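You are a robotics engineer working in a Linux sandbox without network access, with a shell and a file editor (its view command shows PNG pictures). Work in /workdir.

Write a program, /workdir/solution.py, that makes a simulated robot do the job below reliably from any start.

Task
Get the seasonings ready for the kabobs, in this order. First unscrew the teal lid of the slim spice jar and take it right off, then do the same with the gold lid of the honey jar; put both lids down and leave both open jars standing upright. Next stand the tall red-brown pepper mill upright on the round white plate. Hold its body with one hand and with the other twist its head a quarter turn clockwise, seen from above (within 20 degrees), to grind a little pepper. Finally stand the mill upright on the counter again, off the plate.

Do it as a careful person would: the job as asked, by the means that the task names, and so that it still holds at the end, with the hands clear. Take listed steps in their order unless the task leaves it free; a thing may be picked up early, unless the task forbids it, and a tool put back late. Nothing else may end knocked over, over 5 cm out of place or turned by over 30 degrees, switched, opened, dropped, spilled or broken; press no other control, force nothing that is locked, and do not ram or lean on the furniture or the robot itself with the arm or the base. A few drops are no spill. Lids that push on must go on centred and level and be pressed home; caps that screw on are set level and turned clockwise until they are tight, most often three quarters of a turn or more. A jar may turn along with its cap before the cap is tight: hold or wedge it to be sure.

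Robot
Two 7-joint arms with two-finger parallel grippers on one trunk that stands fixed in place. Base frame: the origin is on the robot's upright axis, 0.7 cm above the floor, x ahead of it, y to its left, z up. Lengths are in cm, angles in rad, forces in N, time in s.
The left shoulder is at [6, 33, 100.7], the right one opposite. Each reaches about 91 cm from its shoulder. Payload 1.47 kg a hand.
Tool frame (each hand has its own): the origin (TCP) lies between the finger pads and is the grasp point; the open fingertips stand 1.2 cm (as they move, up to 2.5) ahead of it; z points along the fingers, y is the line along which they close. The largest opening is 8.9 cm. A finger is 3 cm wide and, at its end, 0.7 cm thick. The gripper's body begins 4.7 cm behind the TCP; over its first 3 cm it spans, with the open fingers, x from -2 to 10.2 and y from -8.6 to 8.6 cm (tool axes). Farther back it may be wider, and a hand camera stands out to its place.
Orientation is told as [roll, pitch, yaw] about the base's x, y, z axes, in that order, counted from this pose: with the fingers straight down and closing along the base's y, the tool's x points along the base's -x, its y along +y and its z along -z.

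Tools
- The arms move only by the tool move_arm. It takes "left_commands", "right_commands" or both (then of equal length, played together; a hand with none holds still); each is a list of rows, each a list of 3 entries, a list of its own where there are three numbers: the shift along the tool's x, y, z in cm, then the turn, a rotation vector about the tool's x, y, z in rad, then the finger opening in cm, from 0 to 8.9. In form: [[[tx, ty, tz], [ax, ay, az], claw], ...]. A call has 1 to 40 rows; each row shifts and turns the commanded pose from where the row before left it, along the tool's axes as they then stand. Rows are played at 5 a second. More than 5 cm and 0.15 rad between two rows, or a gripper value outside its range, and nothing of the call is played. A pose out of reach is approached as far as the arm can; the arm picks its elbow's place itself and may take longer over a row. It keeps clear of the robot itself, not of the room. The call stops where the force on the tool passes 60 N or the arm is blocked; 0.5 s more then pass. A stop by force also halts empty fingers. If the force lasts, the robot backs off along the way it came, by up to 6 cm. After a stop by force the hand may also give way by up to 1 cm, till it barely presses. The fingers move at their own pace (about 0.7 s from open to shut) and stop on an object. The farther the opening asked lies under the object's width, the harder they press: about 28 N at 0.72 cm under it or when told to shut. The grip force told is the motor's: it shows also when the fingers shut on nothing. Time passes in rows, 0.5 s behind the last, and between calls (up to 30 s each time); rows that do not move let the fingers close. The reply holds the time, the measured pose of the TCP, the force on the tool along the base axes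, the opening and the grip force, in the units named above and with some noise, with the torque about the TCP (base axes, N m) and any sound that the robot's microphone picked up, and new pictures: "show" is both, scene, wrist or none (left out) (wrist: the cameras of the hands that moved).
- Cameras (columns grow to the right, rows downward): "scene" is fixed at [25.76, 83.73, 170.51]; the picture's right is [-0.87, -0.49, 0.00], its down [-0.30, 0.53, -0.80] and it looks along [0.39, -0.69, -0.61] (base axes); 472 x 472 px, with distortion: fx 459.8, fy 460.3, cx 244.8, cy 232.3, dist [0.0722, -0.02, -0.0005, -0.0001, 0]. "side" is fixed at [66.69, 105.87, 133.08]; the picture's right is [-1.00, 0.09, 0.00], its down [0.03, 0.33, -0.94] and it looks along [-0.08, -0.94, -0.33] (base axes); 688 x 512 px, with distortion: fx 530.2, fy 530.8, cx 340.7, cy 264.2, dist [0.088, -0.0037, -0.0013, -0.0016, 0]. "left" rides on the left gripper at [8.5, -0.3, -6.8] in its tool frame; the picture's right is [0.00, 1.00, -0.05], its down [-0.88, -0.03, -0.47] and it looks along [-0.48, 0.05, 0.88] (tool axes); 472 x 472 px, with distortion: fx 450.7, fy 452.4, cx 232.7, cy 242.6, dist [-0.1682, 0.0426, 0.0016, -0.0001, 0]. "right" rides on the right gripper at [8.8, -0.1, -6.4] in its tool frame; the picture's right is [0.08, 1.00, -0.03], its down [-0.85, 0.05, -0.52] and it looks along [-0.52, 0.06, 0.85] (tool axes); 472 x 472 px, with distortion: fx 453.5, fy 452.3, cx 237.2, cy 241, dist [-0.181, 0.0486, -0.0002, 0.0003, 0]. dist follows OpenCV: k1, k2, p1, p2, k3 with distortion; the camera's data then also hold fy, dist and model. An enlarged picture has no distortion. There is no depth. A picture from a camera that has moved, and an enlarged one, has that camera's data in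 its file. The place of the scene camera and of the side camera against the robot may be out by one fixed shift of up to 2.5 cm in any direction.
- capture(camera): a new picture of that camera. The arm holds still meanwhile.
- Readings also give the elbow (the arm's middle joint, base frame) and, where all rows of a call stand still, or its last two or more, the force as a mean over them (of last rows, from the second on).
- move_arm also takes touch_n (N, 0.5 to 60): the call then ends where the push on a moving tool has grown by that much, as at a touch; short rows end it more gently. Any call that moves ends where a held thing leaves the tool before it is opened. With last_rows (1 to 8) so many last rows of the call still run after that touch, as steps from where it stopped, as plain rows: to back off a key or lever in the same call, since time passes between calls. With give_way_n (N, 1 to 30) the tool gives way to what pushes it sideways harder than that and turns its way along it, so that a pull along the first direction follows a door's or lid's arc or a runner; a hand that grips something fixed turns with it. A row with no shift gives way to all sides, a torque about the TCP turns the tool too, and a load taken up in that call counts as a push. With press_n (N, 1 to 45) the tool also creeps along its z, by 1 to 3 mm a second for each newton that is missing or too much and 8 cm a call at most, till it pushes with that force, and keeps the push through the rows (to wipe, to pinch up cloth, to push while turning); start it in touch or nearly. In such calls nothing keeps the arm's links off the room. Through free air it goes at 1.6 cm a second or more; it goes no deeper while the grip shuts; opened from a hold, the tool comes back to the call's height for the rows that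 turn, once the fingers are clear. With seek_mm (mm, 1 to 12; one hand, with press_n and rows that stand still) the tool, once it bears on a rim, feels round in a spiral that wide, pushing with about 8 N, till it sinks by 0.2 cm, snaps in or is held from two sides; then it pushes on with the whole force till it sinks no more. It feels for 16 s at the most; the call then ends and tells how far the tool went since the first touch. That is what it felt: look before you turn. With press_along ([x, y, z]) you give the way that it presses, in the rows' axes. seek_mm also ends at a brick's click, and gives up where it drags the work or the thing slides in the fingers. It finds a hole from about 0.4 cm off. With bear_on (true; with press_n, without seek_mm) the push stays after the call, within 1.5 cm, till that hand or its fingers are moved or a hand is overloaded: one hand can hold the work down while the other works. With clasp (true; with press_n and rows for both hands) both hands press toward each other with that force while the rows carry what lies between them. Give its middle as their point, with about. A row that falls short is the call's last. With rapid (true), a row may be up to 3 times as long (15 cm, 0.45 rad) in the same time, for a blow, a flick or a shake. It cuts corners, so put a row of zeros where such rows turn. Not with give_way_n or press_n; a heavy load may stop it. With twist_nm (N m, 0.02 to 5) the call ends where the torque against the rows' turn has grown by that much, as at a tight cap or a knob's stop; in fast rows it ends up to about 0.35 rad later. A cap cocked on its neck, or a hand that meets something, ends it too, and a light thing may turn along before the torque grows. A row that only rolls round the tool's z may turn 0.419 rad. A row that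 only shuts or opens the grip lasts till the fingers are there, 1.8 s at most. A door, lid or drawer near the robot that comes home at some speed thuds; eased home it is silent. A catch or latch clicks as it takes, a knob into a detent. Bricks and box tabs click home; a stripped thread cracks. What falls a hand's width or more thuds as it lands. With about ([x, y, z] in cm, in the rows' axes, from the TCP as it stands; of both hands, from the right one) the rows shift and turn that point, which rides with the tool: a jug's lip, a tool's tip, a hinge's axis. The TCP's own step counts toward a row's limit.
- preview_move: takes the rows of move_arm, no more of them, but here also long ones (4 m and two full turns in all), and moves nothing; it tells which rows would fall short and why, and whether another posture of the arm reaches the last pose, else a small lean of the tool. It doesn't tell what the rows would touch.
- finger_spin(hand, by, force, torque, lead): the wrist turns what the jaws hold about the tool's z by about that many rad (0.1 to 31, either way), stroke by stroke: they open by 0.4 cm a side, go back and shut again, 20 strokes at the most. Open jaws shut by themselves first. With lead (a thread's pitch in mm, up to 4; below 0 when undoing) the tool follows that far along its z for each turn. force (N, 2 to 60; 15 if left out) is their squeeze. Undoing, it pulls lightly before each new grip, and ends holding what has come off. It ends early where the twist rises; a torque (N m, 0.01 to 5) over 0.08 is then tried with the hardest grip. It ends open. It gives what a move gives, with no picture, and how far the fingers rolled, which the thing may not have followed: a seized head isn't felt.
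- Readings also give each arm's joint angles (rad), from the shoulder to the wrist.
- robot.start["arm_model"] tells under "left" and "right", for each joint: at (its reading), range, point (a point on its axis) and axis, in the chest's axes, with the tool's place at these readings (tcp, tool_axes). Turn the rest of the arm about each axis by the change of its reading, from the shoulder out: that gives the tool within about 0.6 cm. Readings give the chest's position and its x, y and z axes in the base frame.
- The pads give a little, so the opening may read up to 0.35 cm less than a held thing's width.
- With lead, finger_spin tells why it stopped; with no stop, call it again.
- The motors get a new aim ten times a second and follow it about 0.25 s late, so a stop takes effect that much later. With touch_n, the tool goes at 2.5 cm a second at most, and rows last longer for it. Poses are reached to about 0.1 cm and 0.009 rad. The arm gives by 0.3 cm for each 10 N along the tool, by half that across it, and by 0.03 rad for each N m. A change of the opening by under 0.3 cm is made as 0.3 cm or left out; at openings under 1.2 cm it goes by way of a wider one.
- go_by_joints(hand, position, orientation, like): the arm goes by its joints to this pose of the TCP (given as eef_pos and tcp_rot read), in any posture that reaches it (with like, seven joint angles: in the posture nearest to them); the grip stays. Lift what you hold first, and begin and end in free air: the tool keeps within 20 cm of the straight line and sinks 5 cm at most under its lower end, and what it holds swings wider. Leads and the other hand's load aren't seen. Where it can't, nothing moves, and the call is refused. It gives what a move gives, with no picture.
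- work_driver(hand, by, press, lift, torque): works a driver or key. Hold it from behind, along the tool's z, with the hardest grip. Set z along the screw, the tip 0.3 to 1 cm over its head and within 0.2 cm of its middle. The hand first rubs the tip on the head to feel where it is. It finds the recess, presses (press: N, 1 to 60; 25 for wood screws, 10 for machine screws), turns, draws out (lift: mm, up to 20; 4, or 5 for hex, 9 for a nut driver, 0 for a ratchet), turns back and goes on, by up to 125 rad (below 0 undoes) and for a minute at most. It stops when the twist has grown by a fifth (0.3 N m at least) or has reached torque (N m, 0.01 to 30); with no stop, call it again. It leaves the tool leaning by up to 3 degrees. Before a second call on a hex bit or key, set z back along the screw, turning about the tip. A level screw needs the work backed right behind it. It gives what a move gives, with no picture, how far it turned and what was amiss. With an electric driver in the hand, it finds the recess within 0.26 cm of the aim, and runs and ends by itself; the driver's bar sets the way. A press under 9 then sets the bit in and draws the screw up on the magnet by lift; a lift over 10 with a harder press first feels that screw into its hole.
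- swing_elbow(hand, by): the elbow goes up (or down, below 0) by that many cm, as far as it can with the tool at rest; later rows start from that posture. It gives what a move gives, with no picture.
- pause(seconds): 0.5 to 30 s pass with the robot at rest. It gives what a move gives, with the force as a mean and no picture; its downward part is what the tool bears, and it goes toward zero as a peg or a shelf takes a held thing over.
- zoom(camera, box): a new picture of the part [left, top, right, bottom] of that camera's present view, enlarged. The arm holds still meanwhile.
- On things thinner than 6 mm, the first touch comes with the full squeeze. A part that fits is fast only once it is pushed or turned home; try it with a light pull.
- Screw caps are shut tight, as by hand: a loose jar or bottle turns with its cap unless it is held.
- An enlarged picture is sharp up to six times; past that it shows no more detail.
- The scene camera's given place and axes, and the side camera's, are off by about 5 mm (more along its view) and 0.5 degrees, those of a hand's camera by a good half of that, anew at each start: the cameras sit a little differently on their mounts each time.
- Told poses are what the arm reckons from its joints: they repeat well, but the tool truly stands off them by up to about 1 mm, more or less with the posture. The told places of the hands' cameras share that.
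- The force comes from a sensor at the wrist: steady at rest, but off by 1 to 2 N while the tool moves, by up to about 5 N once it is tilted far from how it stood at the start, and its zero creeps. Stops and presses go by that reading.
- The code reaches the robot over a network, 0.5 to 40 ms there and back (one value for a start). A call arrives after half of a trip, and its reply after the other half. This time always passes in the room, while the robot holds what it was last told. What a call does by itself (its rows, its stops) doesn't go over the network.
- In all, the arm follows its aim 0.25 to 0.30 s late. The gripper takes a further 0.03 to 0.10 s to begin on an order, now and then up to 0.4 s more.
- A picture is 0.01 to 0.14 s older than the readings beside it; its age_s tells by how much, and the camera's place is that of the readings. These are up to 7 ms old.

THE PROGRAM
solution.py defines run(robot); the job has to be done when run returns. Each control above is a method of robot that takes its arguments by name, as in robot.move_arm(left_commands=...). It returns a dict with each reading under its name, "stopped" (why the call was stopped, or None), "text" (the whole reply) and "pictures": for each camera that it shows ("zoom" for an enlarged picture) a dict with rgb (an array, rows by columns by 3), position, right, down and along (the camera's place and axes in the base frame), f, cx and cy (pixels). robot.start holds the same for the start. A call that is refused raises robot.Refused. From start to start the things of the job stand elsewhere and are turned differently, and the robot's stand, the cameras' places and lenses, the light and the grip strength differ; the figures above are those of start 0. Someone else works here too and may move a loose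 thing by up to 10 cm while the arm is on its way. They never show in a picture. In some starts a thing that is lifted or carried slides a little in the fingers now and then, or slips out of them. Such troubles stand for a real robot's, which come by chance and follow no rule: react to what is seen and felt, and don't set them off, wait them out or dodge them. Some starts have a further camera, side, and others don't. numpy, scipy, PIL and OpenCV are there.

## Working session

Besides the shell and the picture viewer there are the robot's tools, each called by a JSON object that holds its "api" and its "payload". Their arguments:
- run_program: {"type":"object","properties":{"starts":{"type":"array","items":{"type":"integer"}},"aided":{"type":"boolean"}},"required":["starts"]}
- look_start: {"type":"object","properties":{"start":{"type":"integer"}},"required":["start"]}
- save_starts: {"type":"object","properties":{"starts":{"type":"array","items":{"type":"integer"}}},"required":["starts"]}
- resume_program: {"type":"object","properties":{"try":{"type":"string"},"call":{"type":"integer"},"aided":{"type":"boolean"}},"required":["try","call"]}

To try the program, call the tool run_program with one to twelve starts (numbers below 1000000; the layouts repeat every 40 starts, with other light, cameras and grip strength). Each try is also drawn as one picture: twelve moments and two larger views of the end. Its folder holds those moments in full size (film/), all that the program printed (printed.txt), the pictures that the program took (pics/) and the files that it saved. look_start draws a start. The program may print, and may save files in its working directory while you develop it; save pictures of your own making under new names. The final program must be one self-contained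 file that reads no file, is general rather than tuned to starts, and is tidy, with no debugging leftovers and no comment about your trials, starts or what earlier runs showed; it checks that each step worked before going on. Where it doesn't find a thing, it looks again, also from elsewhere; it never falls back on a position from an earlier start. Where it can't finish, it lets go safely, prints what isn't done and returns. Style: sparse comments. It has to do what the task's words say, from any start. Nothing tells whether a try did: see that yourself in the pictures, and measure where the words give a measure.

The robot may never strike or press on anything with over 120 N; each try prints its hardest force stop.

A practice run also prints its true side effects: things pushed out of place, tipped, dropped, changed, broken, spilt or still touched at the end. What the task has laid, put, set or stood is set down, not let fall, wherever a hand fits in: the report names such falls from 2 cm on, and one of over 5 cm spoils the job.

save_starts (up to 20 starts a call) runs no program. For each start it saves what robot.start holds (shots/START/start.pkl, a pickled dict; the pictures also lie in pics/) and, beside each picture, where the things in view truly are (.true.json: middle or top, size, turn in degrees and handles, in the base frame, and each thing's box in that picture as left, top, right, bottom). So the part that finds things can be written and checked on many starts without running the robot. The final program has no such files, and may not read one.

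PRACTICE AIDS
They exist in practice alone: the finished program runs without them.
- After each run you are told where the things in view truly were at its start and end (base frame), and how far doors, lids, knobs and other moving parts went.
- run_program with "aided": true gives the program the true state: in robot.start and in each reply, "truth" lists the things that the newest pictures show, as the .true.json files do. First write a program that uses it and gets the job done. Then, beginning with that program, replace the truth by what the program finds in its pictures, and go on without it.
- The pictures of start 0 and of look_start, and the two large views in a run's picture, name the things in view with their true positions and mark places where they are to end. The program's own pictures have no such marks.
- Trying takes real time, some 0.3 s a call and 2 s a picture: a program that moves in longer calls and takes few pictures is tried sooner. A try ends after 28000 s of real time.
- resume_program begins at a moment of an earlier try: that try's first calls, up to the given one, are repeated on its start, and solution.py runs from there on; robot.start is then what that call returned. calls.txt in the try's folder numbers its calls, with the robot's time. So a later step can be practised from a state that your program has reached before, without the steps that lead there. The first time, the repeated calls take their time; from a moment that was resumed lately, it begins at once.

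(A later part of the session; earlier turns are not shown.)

View /workdir/pics/m_scene0.png

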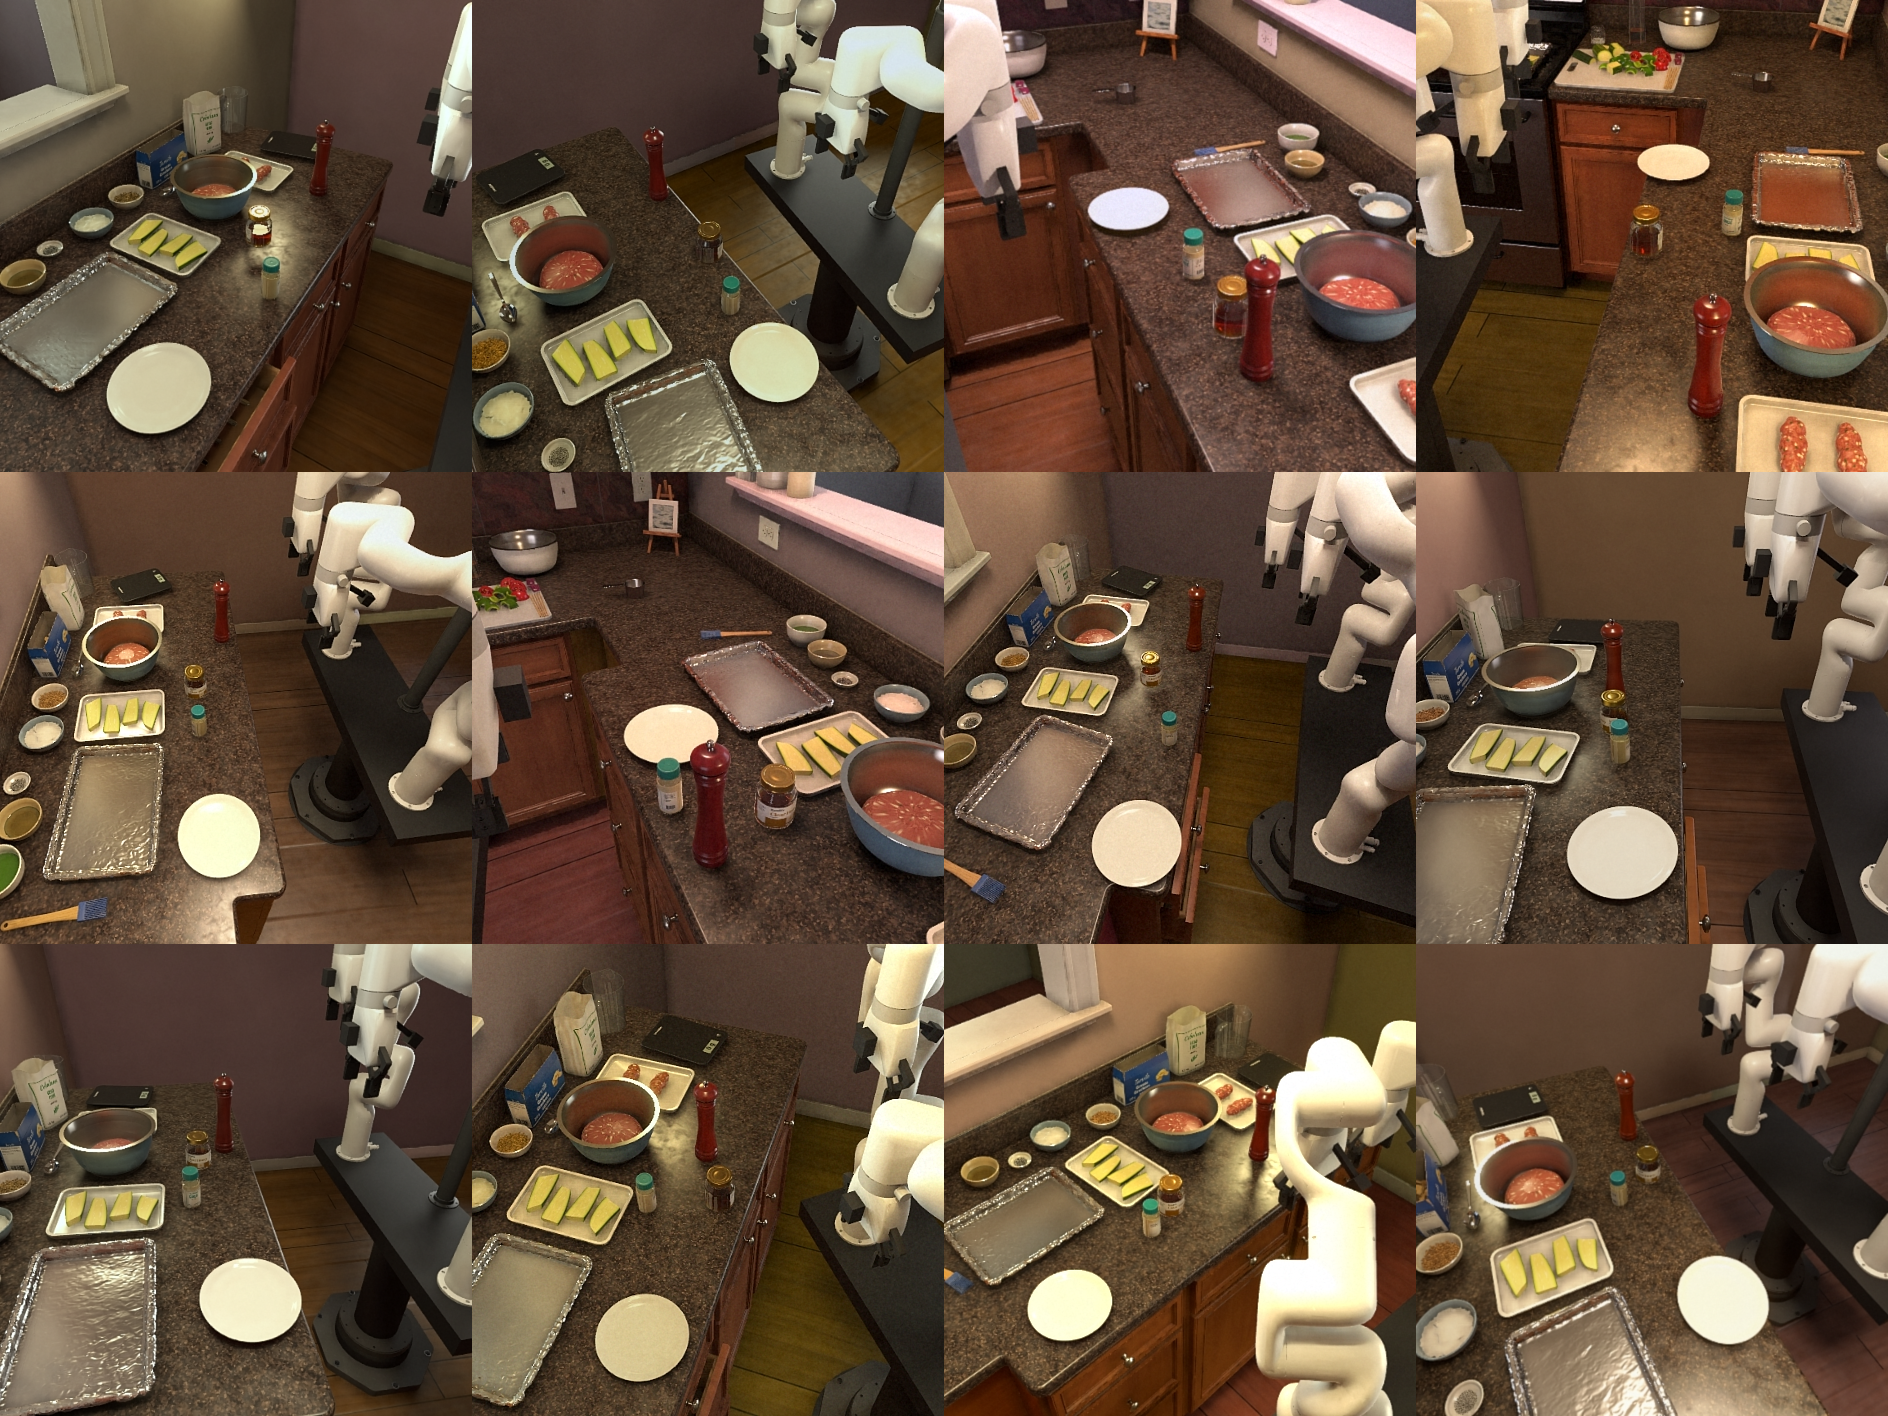

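```bash
mkdir -p /workdir/dev && cd /workdir && cat > dev/base0.py <<'E'
import numpy as np, cv2, pickle
from scipy.spatial.transform import Rotation as Rot
R0=np.diag([-1.,1,-1])
def frame(az,pitch,roll=0.):
    # az: heading of the fingers, pitch: below level (deg); camera side up/outward
    a,p=np.radians([az,pitch])
    z=np.array([np.cos(a)*np.cos(p),np.sin(a)*np.cos(p),-np.sin(p)])
    x=np.array([np.cos(a)*np.sin(p),np.sin(a)*np.sin(p),np.cos(p)])
    return np.column_stack([x,np.cross(z,x),z])@Rot.from_euler('z',roll,degrees=True).as_matrix()
class Bot:
    def __init__(s,robot):
        s.r=robot; s.last=robot.start; s.gap={h:robot.start[h+'_finger_gap'] for h in('left','right')}; s.pics=[]
    def pose(s,h):
        return np.array(s.last[h+'_eef_pos']),Rot.from_euler('xyz',s.last[h+'_tcp_rot']).as_matrix()@R0
    def call(s,name,**k):
        r=getattr(s.r,name)(**k)
        if 'left_eef_pos' in r or 'right_eef_pos' in r: s.last={**s.last,**r}
        if r.get('stopped'): print('STOP',name,r['stopped'])
        return r
    def rows(s,h,p,R,gap=None,step=4.,ang=.13):
        p0,Ra=s.pose(h)
        if R is None: R=Ra
        if gap is not None: s.gap[h]=gap
        rv=Rot.from_matrix(Ra.T@R).as_rotvec(); d=np.array(p,float)-p0
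        n=max(1,int(np.ceil(max(np.linalg.norm(d)/step,np.linalg.norm(rv)/ang))))
        return [[((Ra@Rot.from_rotvec(rv*i/n).as_matrix()).T@d/n).tolist(),(rv/n).tolist(),min(8.9,s.gap[h])] for i in range(n)]
    def line(s,h,p,R=None,gap=None,step=4.,ang=.13,**k):
        return s.call('move_arm',**{h+'_commands':s.rows(h,p,R,gap,step,ang)},**k)
    def grip(s,h,gap,n=1,**k):
        s.gap[h]=gap
        return s.call('move_arm',**{h+'_commands':[[[0,0,0],[0,0,0],gap]]*n},**k)
    def joints(s,h,p,R,like=None):
        k={} if like is None else {'like':list(map(float,like))}
        return s.call('go_by_joints',hand=h,position=list(map(float,p)),orientation=Rot.from_matrix(R@R0).as_euler('xyz').tolist(),**k)
    def cap(s,c):
        r=s.call('capture',camera=c); p=r['pictures'][c]; p['cam']=c
        if c in('left','right'): p['pose']=s.pose(c)
        s.pics.append(p); return p
    def show(s,h,tag=''):
        L=s.last; print(tag,'t',L['time'],h,L[h+'_eef_pos'],L[h+'_tcp_rot'],'F',L[h+'_wrist_force'],'T',L[h+'_torque'],'gap',L[h+'_finger_gap'],L[h+'_grip_force'],'q',L[h+'_joint angles'],'el',L[h+'_elbow'])
E
cat > dev/e1.py <<'E'
def run(robot):
    b=Bot(robot)
    print([a for a in dir(robot) if not a.startswith('_')])
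    r=b.joints('left',[45,33,125],frame(0,60)); print(r['text']); print(r.keys())
    b.joints('right',[45,-33,125],frame(0,60)); b.show('right')
    r=b.call('capture',camera='left'); print(r['text'],r.keys())
    b.cap('left'); b.cap('right')
    r=b.line('left',[52,15,135],frame(0,55)); print(r['text']); b.cap('left')
    b.line('right',[52,-15,135],frame(0,55)); b.show('right'); b.cap('right')
    b.line('left',[52,40,135],frame(0,55)); b.cap('left')
    b.line('right',[52,-35,135],frame(0,55)); b.cap('right')
    b.line('left',[70,33,115],frame(0,0)); b.show('left')
    p=b.cap('side'); b.cap('scene')
    r=b.call('zoom',camera='side',box=[250,80,590,320]); b.pics.append(r['pictures']['zoom']); print(r['text'])
    b.line('left',[70,33,115],frame(0,0,90)); b.show('left')
    r=b.call('zoom',camera='side',box=[250,80,590,320]); b.pics.append(r['pictures']['zoom'])
    b.grip('left',3.9)
    r=b.call('zoom',camera='side',box=[250,80,590,320]); b.pics.append(r['pictures']['zoom'])
    b.line('left',[70,33,115],frame(0,0,0))
    b.line('left',[50,55,120],frame(72,-13,0)); b.show('left')
    r=b.call('zoom',camera='side',box=[350,50,650,300]); b.pics.append(r['pictures']['zoom'])
    r=b.call('preview_move',left_commands=[[[0,0,30],[0,0,0],5]]*2); print(r)
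    pickle.dump(b.pics,open('pics.pkl','wb'))
E
cat dev/base0.py dev/e1.py > solution.py
```

```text
(no output)
```

{"api": "run_program", "payload": {"starts": [0], "aided": true}}

```text
start 0: the program ran to its end; ended at 27 s after 25 calls; force stops 0; side effects: none; picture: runs/003_start0/film.png
truly, at the start (base frame, cm): spice jar middle [60.0, 10.9, 95.7], turned 20.0 degrees; honey jar middle [72.2, -6.0, 95.5], turned 77.0 degrees; pepper mill middle [67.9, -37.8, 100.6], turned 44.0 degrees; side plate middle [66.3, 44.6, 91.7], turned -26.0 degrees; head of the pepper mill middle [67.9, -37.8, 111.8], turned to -0.0 degrees (shut 0.0, open 360.0); long counter top [87.6, -4.3, 90.7], turned 0.0 degrees; lid middle [60.0, 10.9, 100.2], turned 20.0 degrees
truly, at the end (base frame, cm): spice jar middle [60.0, 10.9, 95.7], turned 20.0 degrees; honey jar middle [72.2, -6.0, 95.5], turned 77.0 degrees; pepper mill middle [67.9, -37.8, 100.6], turned 44.0 degrees; side plate middle [66.3, 44.6, 91.7], turned -26.0 degrees; head of the pepper mill middle [67.9, -37.8, 111.8], turned to -0.0 degrees (shut 0.0, open 360.0); long counter top [87.6, -4.3, 90.7], turned 0.0 degrees
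truly, parts that move: head of the pepper mill turns from 0 (shut) to 360 (open) degrees: -0 at the start, -0 to -0 on the way, -0 at the end; cutlery drawer slides from 0 (shut) to 360 (open) mm: 55 at the start, 55 to 55 on the way, 55 at the end
4]
left_finger_gap: 8.87
left_grip_force: 0.1
left_joint angles: [-0.105, -0.131, 0.518, 1.262, -0.176, 1.435, 0.408]
left_elbow: [7.01, 30.51, 130.3]
right_eef_pos: [45.0, -33.01, 125.02]
right_tcp_rot: [-0.002, 0.523, -3.142]
right_wrist_force: [0.3, 0.3, 0.2]
right_torque: [-0.02, 0.07, -0.02]
right_finger_gap: 8.87
right_grip_force: 0.1
right_joint angles: [-0.115, -0.59, 0.066, 1.953, 0.066, 1.253, -0.054]
right_elbow: [-5.79, -31.31, 128.02]
left joints allow a turn about the tool's z of: [3.491, -2.618]
chest position: [-0.02, 0.02, 100.7]
chest axes: [[1.0, 0.0, 0.0], [0.0, 1.0, 0.0], [0.0, 0.0, 1.0]]
 t 10.5 right [52.05, -14.97, 135.05] [-0.004, 0.607, 3.135] F [0.2, 0.7, 0.8] T [-0.06, 0.09, -0.04] gap 8.87 0.0 q [-0.099, -0.129, 0.515, 1.265, -0.18, 1.433, 0.41] el [6.98, -30.5, 130.31]
 t 16.4 left [70.01, 33.05, 115.16] [-2.803, 1.566, 0.342] F [-0.1, 0.0, 0.1] T [-0.01, 0.01, 0.03] gap 8.87 0.0 q [0.766, 0.305, -0.892, 2.218, -0.126, -0.874, 0.316] el [17.4, 27.68, 127.7]
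2.05 times; it has an f, cx and cy of its own
 t 19.7 left [70.12, 32.97, 114.89] [-1.571, -0.002, 1.569] F [0.1, -0.2, -0.1] T [0.01, 0.02, 0.06] gap 8.87 0.0 q [1.056, 0.616, -1.389, 2.189, -0.302, -0.939, -0.764] el [19.2, 20.09, 124.09]
 t 26.7 left [50.09, 54.92, 119.92] [-3.133, 1.342, 1.262] F [0.0, 0.3, -0.2] T [0.03, 0.0, -0.01] gap 3.92 0.0 q [1.014, 0.483, -1.126, 2.143, 1.424, -1.185, -0.623] el [18.3, 22.2, 125.61]
{'stopped': None, 'text': 'left hand would fall short: row 2 (row 2: the arm is stretched; short by 25.2 cm and 0.0 rad; no clear posture reaches the last pose from here)', 'left hand would fall short': 'row 2 (row 2: the arm is stretched; short by 25.2 cm and 0.0 rad; no clear posture reaches the last pose from here)', 'truth': [{'name': 'spice jar', 'centre': [60.0, 10.9, 95.7], 'size': [4.3, 4.3, 10.0], 'yaw': 20.0, 'tilt': 0, 'foot_top_z': [90.7, 100.7]}, {'name': 'honey jar', 'centre': [72.2, -6.0, 95.5], 'size': [7.0, 7.0, 9.6], 'yaw': 77.0, 'tilt': 0, 'foot_top_z': [90.7, 100.3]}, {'name': 'pepper mill', 'centre': [67.9, -37.8, 100.6], 'size': [5.8, 5.8, 19.7], 'yaw': 44.0, 'tilt': 0, 'foot_top_z': [90.7, 110.4]}, {'name': 'side plate', 'centre': [66.3, 44.6, 91.7], 'size': [19.6, 19.3, 1.9], 'yaw': -26.0, 'tilt': 0, 'foot_top_z': [90.7, 92.6]}, {'name': 'head of the pepper mill', 'centre': [67.9, -37.8, 111.8], 'moves': 'turns', 'axis': [0.0, 0.0, -1.0], 'pivot': [67.9, -37.8, 110.7], 'now': -0.0, 'shut_open': [0.0, 360.0]}], 'pictures': {}}
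```

```bash
cd /workdir/runs/003_start0; ls -R . | head -70; head -c 3500 printed.txt; cat calls.txt | cut -c1-150 | head -30
```

```text
.:
calls.txt
film
film.png
pics
pics.pkl
printed.txt
solution.py

./film:
00_0s.png
01_0s.png
02_7s.png
03_7s.png
04_13s.png
05_13s.png
06_17s.png
07_17s.png
08_24s.png
09_24s.png
10_27s.png
11_27s.png

./pics:
000_left.json
000_left.png
000_right.json
000_right.png
000_scene.json
000_scene.png
000_side.json
000_side.png
004_left.json
004_left.png
005_left.json
005_left.png
006_right.json
006_right.png
008_left.json
008_left.png
010_right.json
010_right.png
013_left.json
013_left.png
015_right.json
015_right.png
017_side.json
017_side.png
018_scene.json
018_scene.png
019_zoom.json
019_zoom.png
021_zoom.json
021_zoom.png
023_zoom.json
023_zoom.png
027_zoom.json
027_zoom.png
['Refused', 'start']
time: 3.4
left_eef_pos: [45.04, 32.99, 124.97]
left_tcp_rot: [-0.003, 0.524, -3.14]
left_wrist_force: [-0.1, -0.4, 0.0]
left_torque: [0.06, -0.01, 0.04]
left_finger_gap: 8.87
left_grip_force: 0.1
left_joint angles: [-0.122, -0.59, 0.073, 1.951, 0.066, 1.255, -0.051]
left_elbow: [-5.8, 31.21, 128.0]
right_eef_pos: [34.39, -18.74, 122.97]
right_tcp_rot: [0.0, 0.0, 0.002]
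right_wrist_force: [0.0, 0.0, 0.2]
right_torque: [0.0, 0.01, 0.01]
right_finger_gap: 8.87
right_grip_force: 0.0
right_joint angles: [1.251, -0.468, -0.487, 1.637, -0.225, 1.915, -2.41]
right_elbow: [5.51, -42.42, 128.91]
chest position: [-0.02, 0.02, 100.7]
chest axes: [[1.0, 0.0, 0.0], [0.0, 1.0, 0.0], [0.0, 0.0, 1.0]]
dict_keys(['stopped', 'text', 'time', 'left_eef_pos', 'left_tcp_rot', 'left_wrist_force', 'left_torque', 'left_finger_gap', 'left_grip_force', 'left_joint angles', 'left_elbow', 'right_eef_pos', 'right_tcp_rot', 'right_wrist_force', 'right_torque', 'right_finger_gap', 'right_grip_force', 'right_joint angles', 'right_elbow', 'chest position', 'chest axes', 'truth', 'pictures'])
 t 6.8 right [44.99, -33.01, 125.04] [-0.002, 0.525, -3.142] F [0.4, 0.5, 0.7] T [-0.05, 0.11, -0.04] gap 8.87 0.1 q [-0.115, -0.59, 0.068, 1.951, 0.068, 1.255, -0.054] el [-5.79, -31.31, 128.02]
taken dict_keys(['stopped', 'text', 'taken', 'truth', 'pictures'])
time: 8.7
left_eef_pos: [51.97, 15.09, 135.12]
left_tcp_rot: [0.004, 0.608, -3.134]
left_wrist_force: [-0.2, -0.5, 0.5]
left_torque: [0.05, 0.01, 0.04]
left_finger_gap: 8.87
left_grip_force: 0.1
left_joint angles: [-0.105, -0.131, 0.518, 1.262, -0.176, 1.435, 0.408]
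left_elbow: [7.01, 30.51, 130.3]
right_eef_pos: [45.0, -33.01, 125.02]
right_tcp_rot: [-0.002, 0.523, -3.142]
right_wrist_force: [0.3, 0.3, 0.2]
right_torque: [-0.02, 0.07, -0.02]
right_finger_gap: 8.87
right_grip_force: 0.1
right_joint angles: [-0.115, -0.59, 0.066, 1.953, 0.066, 1.253, -0.054]
right_elbow: [-5.79, -31.31, 128.02]
left joints allow a turn about the tool's z of: [3.491, -2.618]
chest position: [-0.02, 0.02, 100.7]
chest axes: [[1.0, 0.0, 0.0], [0.0, 1.0, 0.0], [0.0, 0.0, 1.0]]
 t 10.5 right [52.05, -14.97, 135.05] [-0.004, 0.607, 3.135] F [0.2, 0.7, 0.8] T [-0.06, 0.09, -0.04] gap 8.87 0.0 q [-0.099, -0.129, 0.515, 1.265, -0.18, 1.433, 0.41] el [6.98, -30.5, 130.31]
 t 16.4 left [70.01, 33.05, 115.16] [-2.803, 1.566, 0.342] F [-0.1, 0.0, 0.1] T [-0.01, 0.01, 0.03] gap 8.87 0.0 q [0.766, 0.305, -0.892, 2.218, -0.126, -0.874, 0.316] el [17.4, 27.68, 127.7]
2.05 times; it has an f, cx and cy of its own
 t 19.7 left [70.12, 32.97, 114.89] [-1.571, -0.002, 1.569] F [0.1, -0.2, -0.1] T [0.01, 0.02, 0.06] gap 8.87 0.0 q [1.056, 0.616, -1.389, 2.189, -0.302, -0.939, -0.764] el [19.2, 20.09, 124.09]
 t 26.7 left [50.09, 54.92, 119.92] [-3.133, 1.342, 1.262] F [0.0, 0.3, -0.2] T [0.03, 0.0, -0.01] gap 3.92 0.0 q [1.014, 0.483, -1.126, 2.143, 1.424, -1.185, -0.623] el [18.3, 22.2, 125.61]
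{'stopped': None, 'text': 'left hand would fall short: row 2 (row 2: the arm is stretched; short by 25.2 cm and 0.0 rad; no clear posture reaches the last pose from here)', 'left hand would fall short': 'row 2 (row 2: the arm is stretched; short by 25.2 cm and 0.0 rad; no clear posture reaches the last pose from here)', 'truth': [{'name': 'spice jar', 'centre': [60.0, 10.9, 95.7], 'size': [4.3, 4.3, 10.0], 'yaw': 20.0, 'tilt': 0, 'foot_top_z': [90.7, 100.7]}, {'name': 'honey jar', 'centre': [72.2, -6.0, 95.5], 'size': [7.0, 7.0, 9.6], 'yaw': 77.0, 'tilt1 3.4 s go_by_joints
2 6.8 s go_by_joints
3 6.9 s capture
4 6.9 s capture
5 6.9 s capture
6 8.7 s move_arm
7 8.7 s capture
8 10.5 s move_arm
9 10.5 s capture
10 12.5 s move_arm
11 12.5 s capture
12 14.1 s move_arm
13 14.2 s capture
14 16.4 s move_arm
15 16.5 s capture
16 16.5 s capture
17 16.5 s zoom
18 19.7 s move_arm
19 19.8 s zoom
20 20.9 s move_arm
21 20.9 s zoom
22 24.1 s move_arm
23 26.7 s move_arm
24 26.7 s zoom
25 26.8 s preview_move
```

```bash
cd /workdir; cat > dev/mont.py <<'E'
import sys
from PIL import Image
out,cols=sys.argv[1],int(sys.argv[2]); 
sc=1.0
fs=sys.argv[3:]
if fs[0].startswith('x'): sc=float(fs[0][1:]); fs=fs[1:]
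ims=[Image.open(f).convert('RGB') for f in fs]
ims=[i.resize((int(i.width*sc),int(i.height*sc)),Image.LANCZOS) for i in ims]
w=max(i.width for i in ims);h=max(i.height for i in ims)
W=Image.new('RGB',(w*cols,h*((len(ims)+cols-1)//cols)))
for k,i in enumerate(ims): W.paste(i,(k%cols*w,k//cols*h))
W.save(out)
E
R=runs/003_start0/pics; python3 dev/mont.py pics/a.png 3 $R/005_left.png $R/008_left.png $R/013_left.png $R/006_right.png $R/010_right.png $R/015_right.png; python3 dev/mont.py pics/b.png 2 $R/*zoom.png; cat $R/019_zoom.json
```

```text
{"position": [66.69, 105.87, 133.08], "right": [-0.996, 0.0899, 0.0], "down": [0.0298, 0.3301, -0.9435], "along": [-0.0848, -0.9396, -0.3315], "f": 1087.5, "cx": 185.1, "cy": 384.0, "age_s": 0.03}
```

View /workdir/pics/a.png

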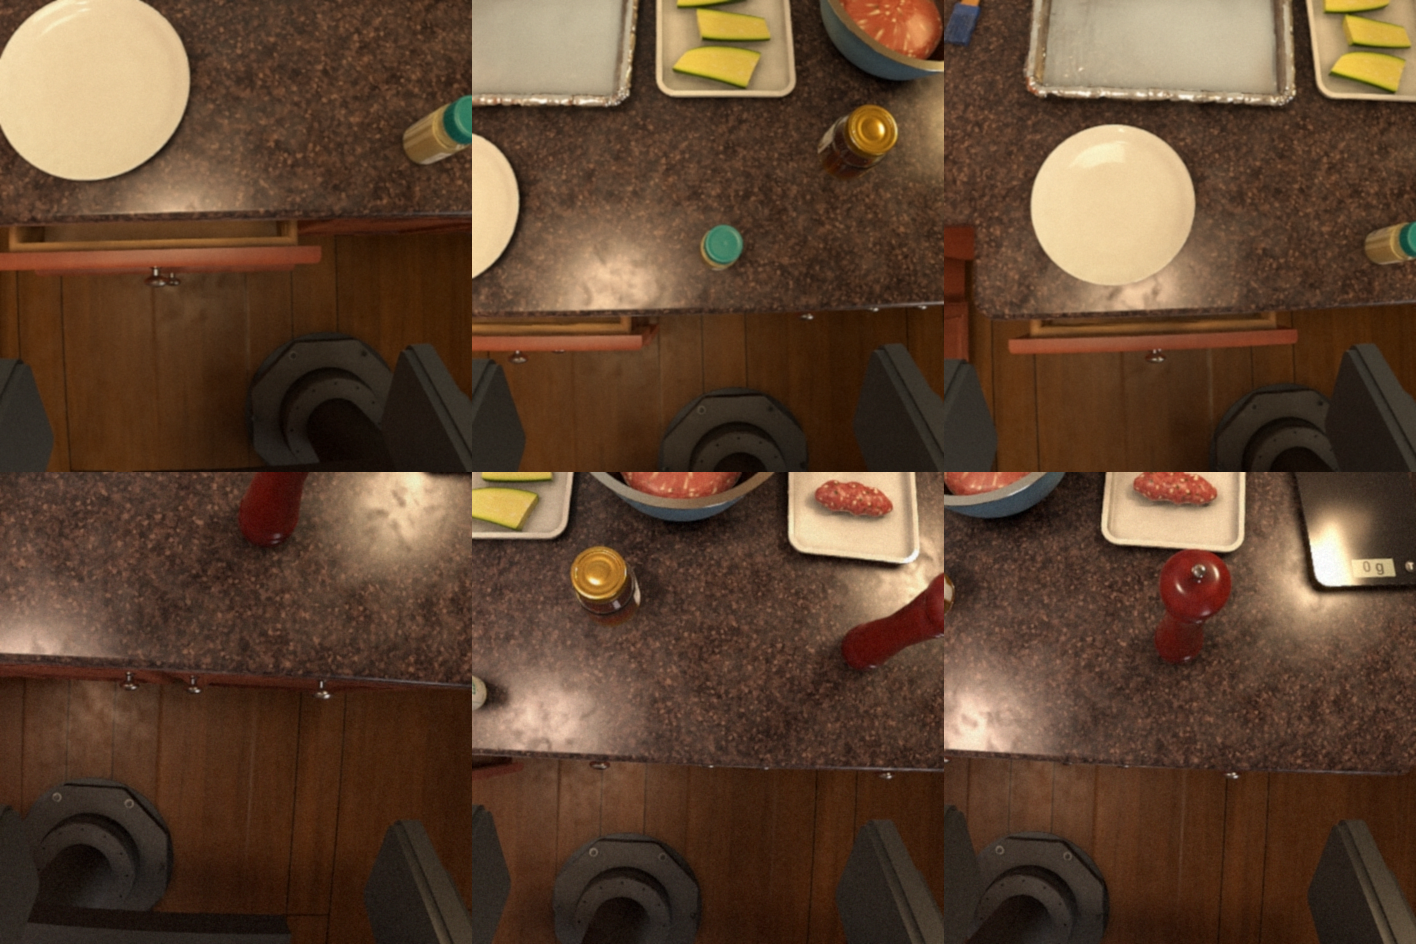

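View /workdir/pics/b.png

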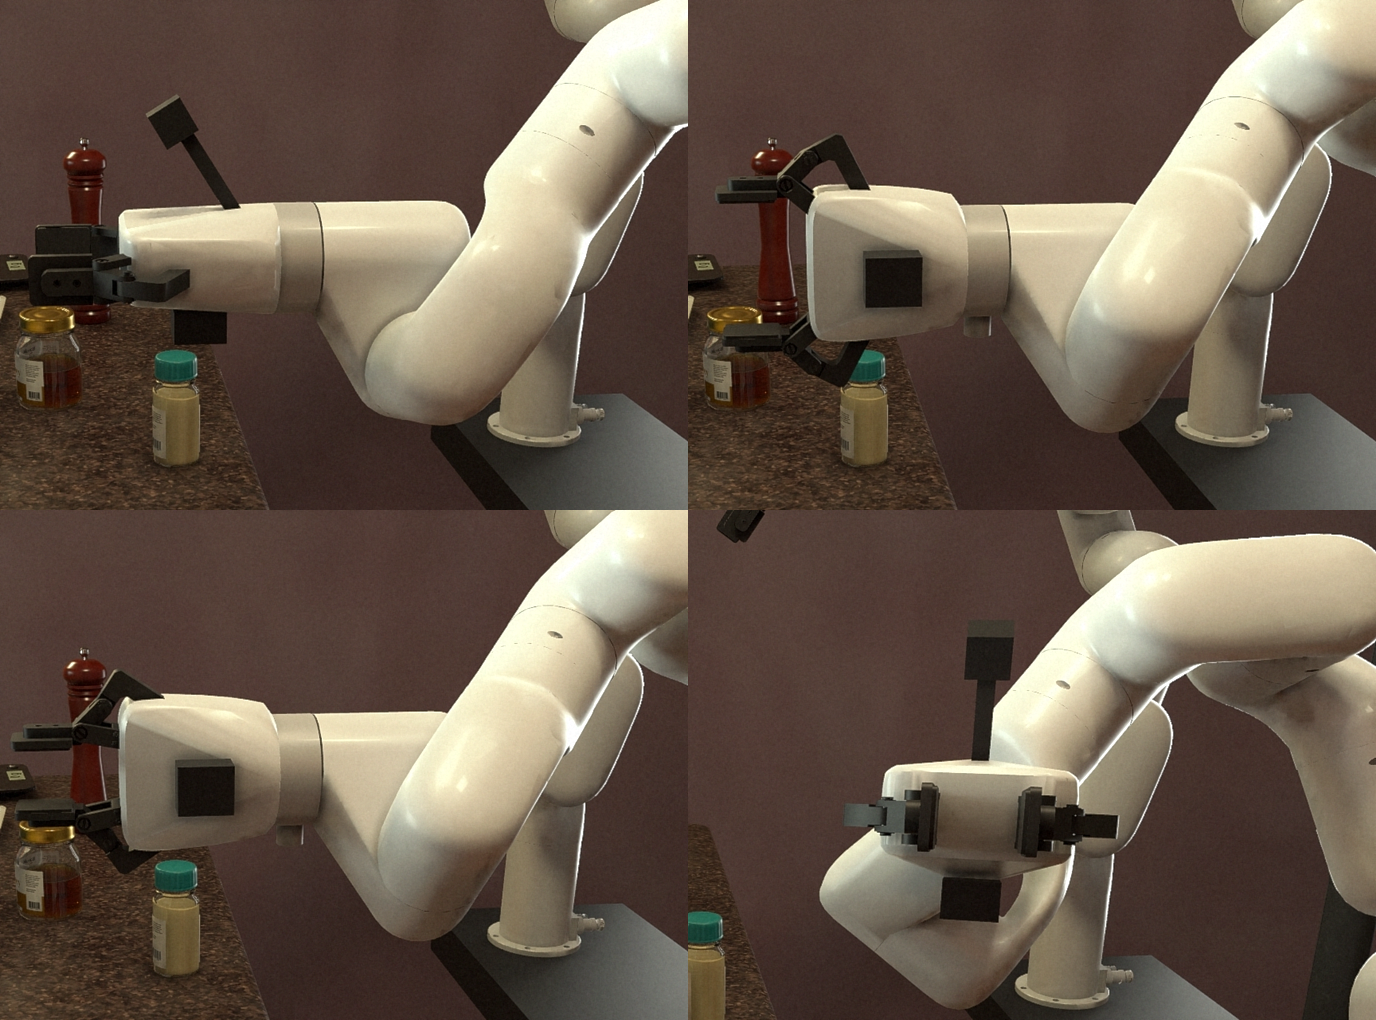

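```bash
cd /workdir && cat > dev/e2.py <<'E'
def run(robot):
    b=Bot(robot)
    def zoom(c,box):
        r=b.call('zoom',camera=c,box=box); p=r['pictures']['zoom']; p['q']={h:b.last[h+'_joint angles'] for h in('left','right')}; p['poses']={h:b.pose(h) for h in('left','right')}; b.pics.append(p)
    print(robot.start['truth'])
    zoom('side',[235,130,350,245]); zoom('side',[245,210,360,315])
    b.joints('left',[45,33,125],frame(0,60))
    b.joints('right',[45,-33,125],frame(0,60))
    zc=90.7
    b.line('left',[62,44.6,zc+12],frame(0,70),gap=6); b.cap('left')
    b.line('left',[65.7,44.6,zc+5],frame(0,70)); b.show('left')
    r=b.line('left',[65.7,44.6,zc+2],frame(0,70),step=.15,touch_n=4); b.show('left','touch'); print(r['text'][-400:])
    p,R=b.pose('left')
    r=b.line('left',p+[0,0,-.3],frame(0,70)); b.show('left','press')
    r=b.grip('left',6,3); b.show('left','still')
    r=b.grip('left',6,3); b.show('left','still')
    for i in range(3):
        p,R=b.pose('left')
        r=b.line('left',p+[-1,-5,0],frame(0,70),step=.6,press_n=12,press_along=(R.T@[0,0,-1]).tolist(),show='scene'); b.show('left','drag'); print([t for t in r['truth'] if t['name']=='side plate'])
    p,R=b.pose('left')
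    b.line('left',p+[0,0,20],frame(0,60),gap=8.9)
    b.line('left',[45,45,125],frame(0,60))
    b.line('right',[50,-10,112],frame(20,15)); b.cap('right'); b.show('right')
    b.line('right',[52,-14,100],frame(22,10)); b.cap('right'); b.show('right')
    r=b.call('capture',camera='right'); print(r['truth'])
    zoom('side',[250,50,688,380])
    zoom('scene',[236,0,472,236])
    b.line('right',[45,-5,100],frame(45,10)); b.cap('right'); b.show('right')
    zoom('side',[250,50,688,380])
    pickle.dump(b.pics,open('pics.pkl','wb'))
E
cat dev/base0.py dev/e2.py > solution.py
```

```text
(no output)
```

{"api": "run_program", "payload": {"starts": [0], "aided": true}}

```text
start 0: the program ran to its end; ended at 35 s after 26 calls; force stops 0; side effects: plate was pushed out of place; picture: runs/004_start0/film.png
truly, at the start (base frame, cm): spice jar middle [60.0, 10.9, 95.7], turned 20.0 degrees; honey jar middle [72.2, -6.0, 95.5], turned 77.0 degrees; pepper mill middle [67.9, -37.8, 100.6], turned 44.0 degrees; side plate middle [66.3, 44.6, 91.7], turned -26.0 degrees; head of the pepper mill middle [67.9, -37.8, 111.8], turned to -0.0 degrees (shut 0.0, open 360.0); long counter top [87.6, -4.3, 90.7], turned 0.0 degrees; lid middle [60.0, 10.9, 100.2], turned 20.0 degrees
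truly, at the end (base frame, cm): spice jar middle [60.0, 10.9, 95.7], turned 20.0 degrees; honey jar middle [72.2, -6.0, 95.5], turned 77.0 degrees; pepper mill middle [67.9, -37.8, 100.6], turned 44.0 degrees; side plate middle [63.5, 31.4, 91.7], turned -29.0 degrees; head of the pepper mill middle [67.9, -37.8, 111.8], turned to -0.0 degrees (shut 0.0, open 360.0); long counter top [87.6, -4.3, 90.7], turned 0.0 degrees; lid middle [60.0, 10.9, 100.2], turned 20.0 degrees; lid middle [72.2, -6.0, 100.0], turned 77.0 degrees; baking drawer middle [71.6, -3.4, 76.0], slid to 0.0 (shut 0.0, open 36.0); zucchini strip middle [83.8, 10.2, 92.0], turned 82.0 degrees
truly, parts that move: head of the pepper mill turns from 0 (shut) to 360 (open) degrees: -0 at the start, -0 to -0 on the way, -0 at the end; cutlery drawer slides from 0 (shut) to 360 (open) mm: 55 at the start, 55 to 55 on the way, 55 at the end; foil drawer slides from 0 (shut) to 360 (open) mm: 69.3 at the start, 69.3 to 69.3 on the way, 69.3 at the end; baking drawer slides from 0 (shut) to 360 (open) mm: 0 at the start, 0 to 0 on the way, 0 at the end
2.782] F [0.0, 0.3, 0.8] T [-0.01, 0.12, -0.07] gap 8.87 0.1 q [0.054, -0.419, 0.525, 2.716, 0.284, -0.489, -0.005] el [-1.89, -30.8, 129.31]
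 t 33.9 right [52.11, -13.92, 99.98] [-0.042, 1.401, -2.794] F [0.1, 0.6, 0.8] T [-0.03, 0.13, -0.1] gap 8.87 0.1 q [0.003, 0.18, 0.41, 2.78, 0.031, -1.206, -0.072] el [16.01, -30.91, 128.7]
[{'name': 'spice jar', 'centre': [60.0, 10.9, 95.7], 'size': [4.3, 4.3, 10.0], 'yaw': 20.0, 'tilt': 0, 'foot_top_z': [90.7, 100.7]}, {'name': 'honey jar', 'centre': [72.2, -6.0, 95.5], 'size': [7.0, 7.0, 9.6], 'yaw': 77.0, 'tilt': 0, 'foot_top_z': [90.7, 100.3]}, {'name': 'pepper mill', 'centre': [67.9, -37.8, 100.6], 'size': [5.8, 5.8, 19.7], 'yaw': 44.0, 'tilt': 0, 'foot_top_z': [90.7, 110.4]}, {'name': 'side plate', 'centre': [63.5, 31.4, 91.7], 'size': [19.6, 19.3, 1.9], 'yaw': -29.0, 'tilt': 0, 'foot_top_z': [90.7, 92.6]}, {'name': 'head of the pepper mill', 'centre': [67.9, -37.8, 111.8], 'moves': 'turns', 'axis': [0.0, 0.0, -1.0], 'pivot': [67.9, -37.8, 110.7], 'now': -0.0, 'shut_open': [0.0, 360.0]}, {'name': 'long counter', 'top': [87.6, -4.3, 90.7], 'size': [70.3, 133.5], 'yaw': 0.0}, {'name': 'lid', 'centre': [72.2, -6.0, 100.0], 'size': [6.0, 5.9, 1.4], 'yaw': 77.0, 'tilt': 0, 'foot_top_z': [99.3, 100.7]}, {'name': 'lid', 'centre': [60.0, 10.9, 100.2], 'size': [3.9, 3.9, 1.8], 'yaw': 20.0, 'tilt': 0, 'foot_top_z': [99.3, 101.1]}, {'name': 'baking drawer', 'centre': [71.6, -3.4, 76.0], 'handles': [[51.1, -3.4, 77.6]], 'moves': 'slides', 'axis': [-1.0, 0.0, 0.0], 'now': 0.0, 'shut_open': [0.0, 36.0]}, {'name': 'mixing bowl', 'centre': [91.4, -13.5, 96.5], 'size': [25.2, 25.2, 11.5], 'yaw': 0.0, 'tilt': 0, 'foot_top_z': [90.7, 102.2]}, {'name': 'raw kabob mix', 'centre': [91.4, -13.5, 93.3], 'corners': [[95.5, -6.9, 93.4], [84.4, -9.8, 93.4], [88.9, -21.1, 93.4], [99.1, -14.7, 93.4]], 'top_z': 96.1}, {'name': 'zucchini strip', 'centre': [83.8, 10.2, 92.0], 'size': [11.0, 5.2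, 1.7], 'yaw': 82.0, 'tilt': 0, 'foot_top_z': [91.1, 92.8]}, {'name': 'raw beef kabob', 'centre': [87.8, -36.4, 92.4], 'corners': [[87.1, -31.4, 92.2], [86.5, -41.4, 92.3], [87.9, -41.7, 92.2], [88.6, -31.4, 92.2]], 'top_z': 94.1}, {'name': 'zucchini strip', 'centre': [89.7, 7.8, 91.9], 'size': [9.7, 4.3, 1.6], 'yaw': 87.0, 'tilt': 0, 'foot_top_z': [91.1, 92.7]}]
 t 35.4 right [44.99, -4.98, 99.94] [0.0, 1.393, -2.362] F [0.0, 0.5, 0.8] T [-0.06, 0.08, -0.09] gap 8.87 0.1 q [0.002, 0.147, 0.438, 2.822, -0.353, -1.196, 0.007] el [15.0, -30.82, 129.01]
```

```bash
cd /workdir; grep -v "^\[{'name': 'spice" runs/004_start0/printed.txt | cut -c1-260 | head -30; R=runs/004_start0/pics; ls $R/*.png | xargs -n1 basename | tr '\n' ' '; python3 dev/mont.py pics/a.png 2 $R/004_zoom.png $R/005_zoom.png
```

```text
 t 10.4 left [65.68, 44.57, 95.82] [0.0, 0.349, 3.141] F [-0.1, -0.1, 0.1] T [0.01, -0.01, 0.01] gap 5.99 0.3 q [-0.154, 0.244, -0.059, 1.88, 0.136, 0.681, -0.302] el [18.01, 35.21, 127.89]
STOP move_arm stopped in row 17 (left hand): the force on the tool changed by as much as was asked; the commanded pose now lies on the row's line, as far along as the tool got
touch t 14.3 left [65.72, 44.64, 93.83] [0.0, 0.351, 3.142] F [-0.3, 0.0, 0.8] T [-0.01, 0.01, 0.01] gap 5.99 0.0 q [-0.157, 0.269, -0.056, 1.906, 0.147, 0.63, -0.312] el [18.61, 35.3, 127.6]
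6, 0.065, 1.948, 0.059, 1.26, -0.047]
right_elbow: [-5.69, -31.41, 128.02]
left joints allow a turn about the tool's z of: [3.491, -3.84]
chest position: [-0.02, 0.02, 100.7]
chest axes: [[1.0, 0.0, 0.0], [0.0, 1.0, 0.0], [0.0, 0.0, 1.0]]
stopped in row 17 (left hand): the force on the tool changed by as much as was asked; the commanded pose now lies on the row's line, as far along as the tool got
press t 15.1 left [65.73, 44.65, 93.82] [0.0, 0.352, 3.142] F [-1.3, -0.3, 4.3] T [-0.04, 0.07, 0.0] gap 5.99 0.4 q [-0.157, 0.269, -0.056, 1.908, 0.148, 0.627, -0.314] el [18.61, 35.3, 127.6]
still t 16.2 left [65.73, 44.65, 93.82] [0.0, 0.352, 3.142] F [-1.6, -0.3, 4.3] T [-0.04, 0.06, 0.0] gap 5.99 1.2 q [-0.157, 0.269, -0.056, 1.908, 0.148, 0.627, -0.314] el [18.61, 35.3, 127.6]
still t 17.4 left [65.73, 44.65, 93.82] [0.0, 0.352, 3.142] F [-1.5, -0.1, 4.3] T [-0.06, 0.07, -0.02] gap 5.99 0.6 q [-0.157, 0.269, -0.056, 1.908, 0.148, 0.627, -0.314] el [18.61, 35.3, 127.6]
drag t 20.8 left [65.0, 39.61, 93.86] [-0.005, 0.358, -3.138] F [1.6, 0.2, 10.7] T [-0.07, 0.13, 0.01] gap 5.83 0.0 q [-0.075, 0.216, -0.047, 1.983, 0.082, 0.588, -0.175] el [17.4, 34.11, 128.22]
[{'name': 'side plate', 'centre': [65.6, 40.7, 91.7], 'size': [19.6, 19.3, 1.9], 'yaw': -27.0, 'tilt': 0, 'foot_top_z': [90.7, 92.6]}]
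drag t 23.7 left [64.02, 34.78, 93.8] [-0.003, 0.349, 3.14] F [2.7, 2.3, 11.0] T [0.29, 0.04, -0.08] gap 6.08 2.6 q [-0.003, 0.178, -0.031, 2.032, 0.024, 0.585, -0.051] el [16.4, 33.19, 128.59]
[{'name': 'side plate', 'centre': [64.6, 36.2, 91.7], 'size': [19.6, 19.3, 1.9], 'yaw': -28.0, 'tilt': 0, 'foot_top_z': [90.7, 92.6]}]
drag t 26.7 left [63.0, 29.53, 93.81] [0.005, 0.351, 3.138] F [1.2, 0.7, 10.3] T [0.17, 0.06, -0.01] gap 6.05 1.6 q [0.068, 0.148, -0.005, 2.072, -0.028, 0.571, 0.08] el [15.5, 32.39, 128.92]
[{'name': 'side plate', 'centre': [63.6, 31.4, 91.7], 'size': [19.6, 19.3, 1.9], 'yaw': -29.0, 'tilt': 0, 'foot_top_z': [90.7, 92.6]}]
 t 32.4 right [49.94, -10.02, 112.01] [0.016, 1.304, -2.782] F [0.0, 0.3, 0.8] T [-0.01, 0.12, -0.07] gap 8.87 0.1 q [0.054, -0.419, 0.525, 2.716, 0.284, -0.489, -0.005] el [-1.89, -30.8, 129.31]
 t 33.9 right [52.11, -13.92, 99.98] [-0.042, 1.401, -2.794] F [0.1, 0.6, 0.8] T [-0.03, 0.13, -0.1] gap 8.87 0.1 q [0.003, 0.18, 0.41, 2.78, 0.031, -1.206, -0.072] el [16.01, -30.91, 128.7]
 t 35.4 right [44.99, -4.98, 99.94] [0.0, 1.393, -2.362] F [0.0, 0.5, 0.8] T [-0.06, 0.08, -0.09] gap 8.87 0.1 q [0.002, 0.147, 0.438, 2.822, -0.353, -1.196, 0.007] el [15.0, -30.82, 129.01]
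000_left.png 000_right.png 000_scene.png 000_side.png 001_zoom.png 002_zoom.png 007_left.png 014_scene.png 015_scene.png 016_scene.png 021_right.png 023_right.png 024_right.png 025_zoom.png 026_zoom.png 028_right.png 029_zoom.png Traceback (most recent call last):
  File "/workdir/dev/mont.py", line 7, in <module>
    ims=[Image.open(f).convert('RGB') for f in fs]
         ~~~~~~~~~~^^^
    fp = builtins.open(filename, "rb")
FileNotFoundError: [Errno 2] No such file or directory: 'runs/004_start0/pics/004_zoom.png'
```

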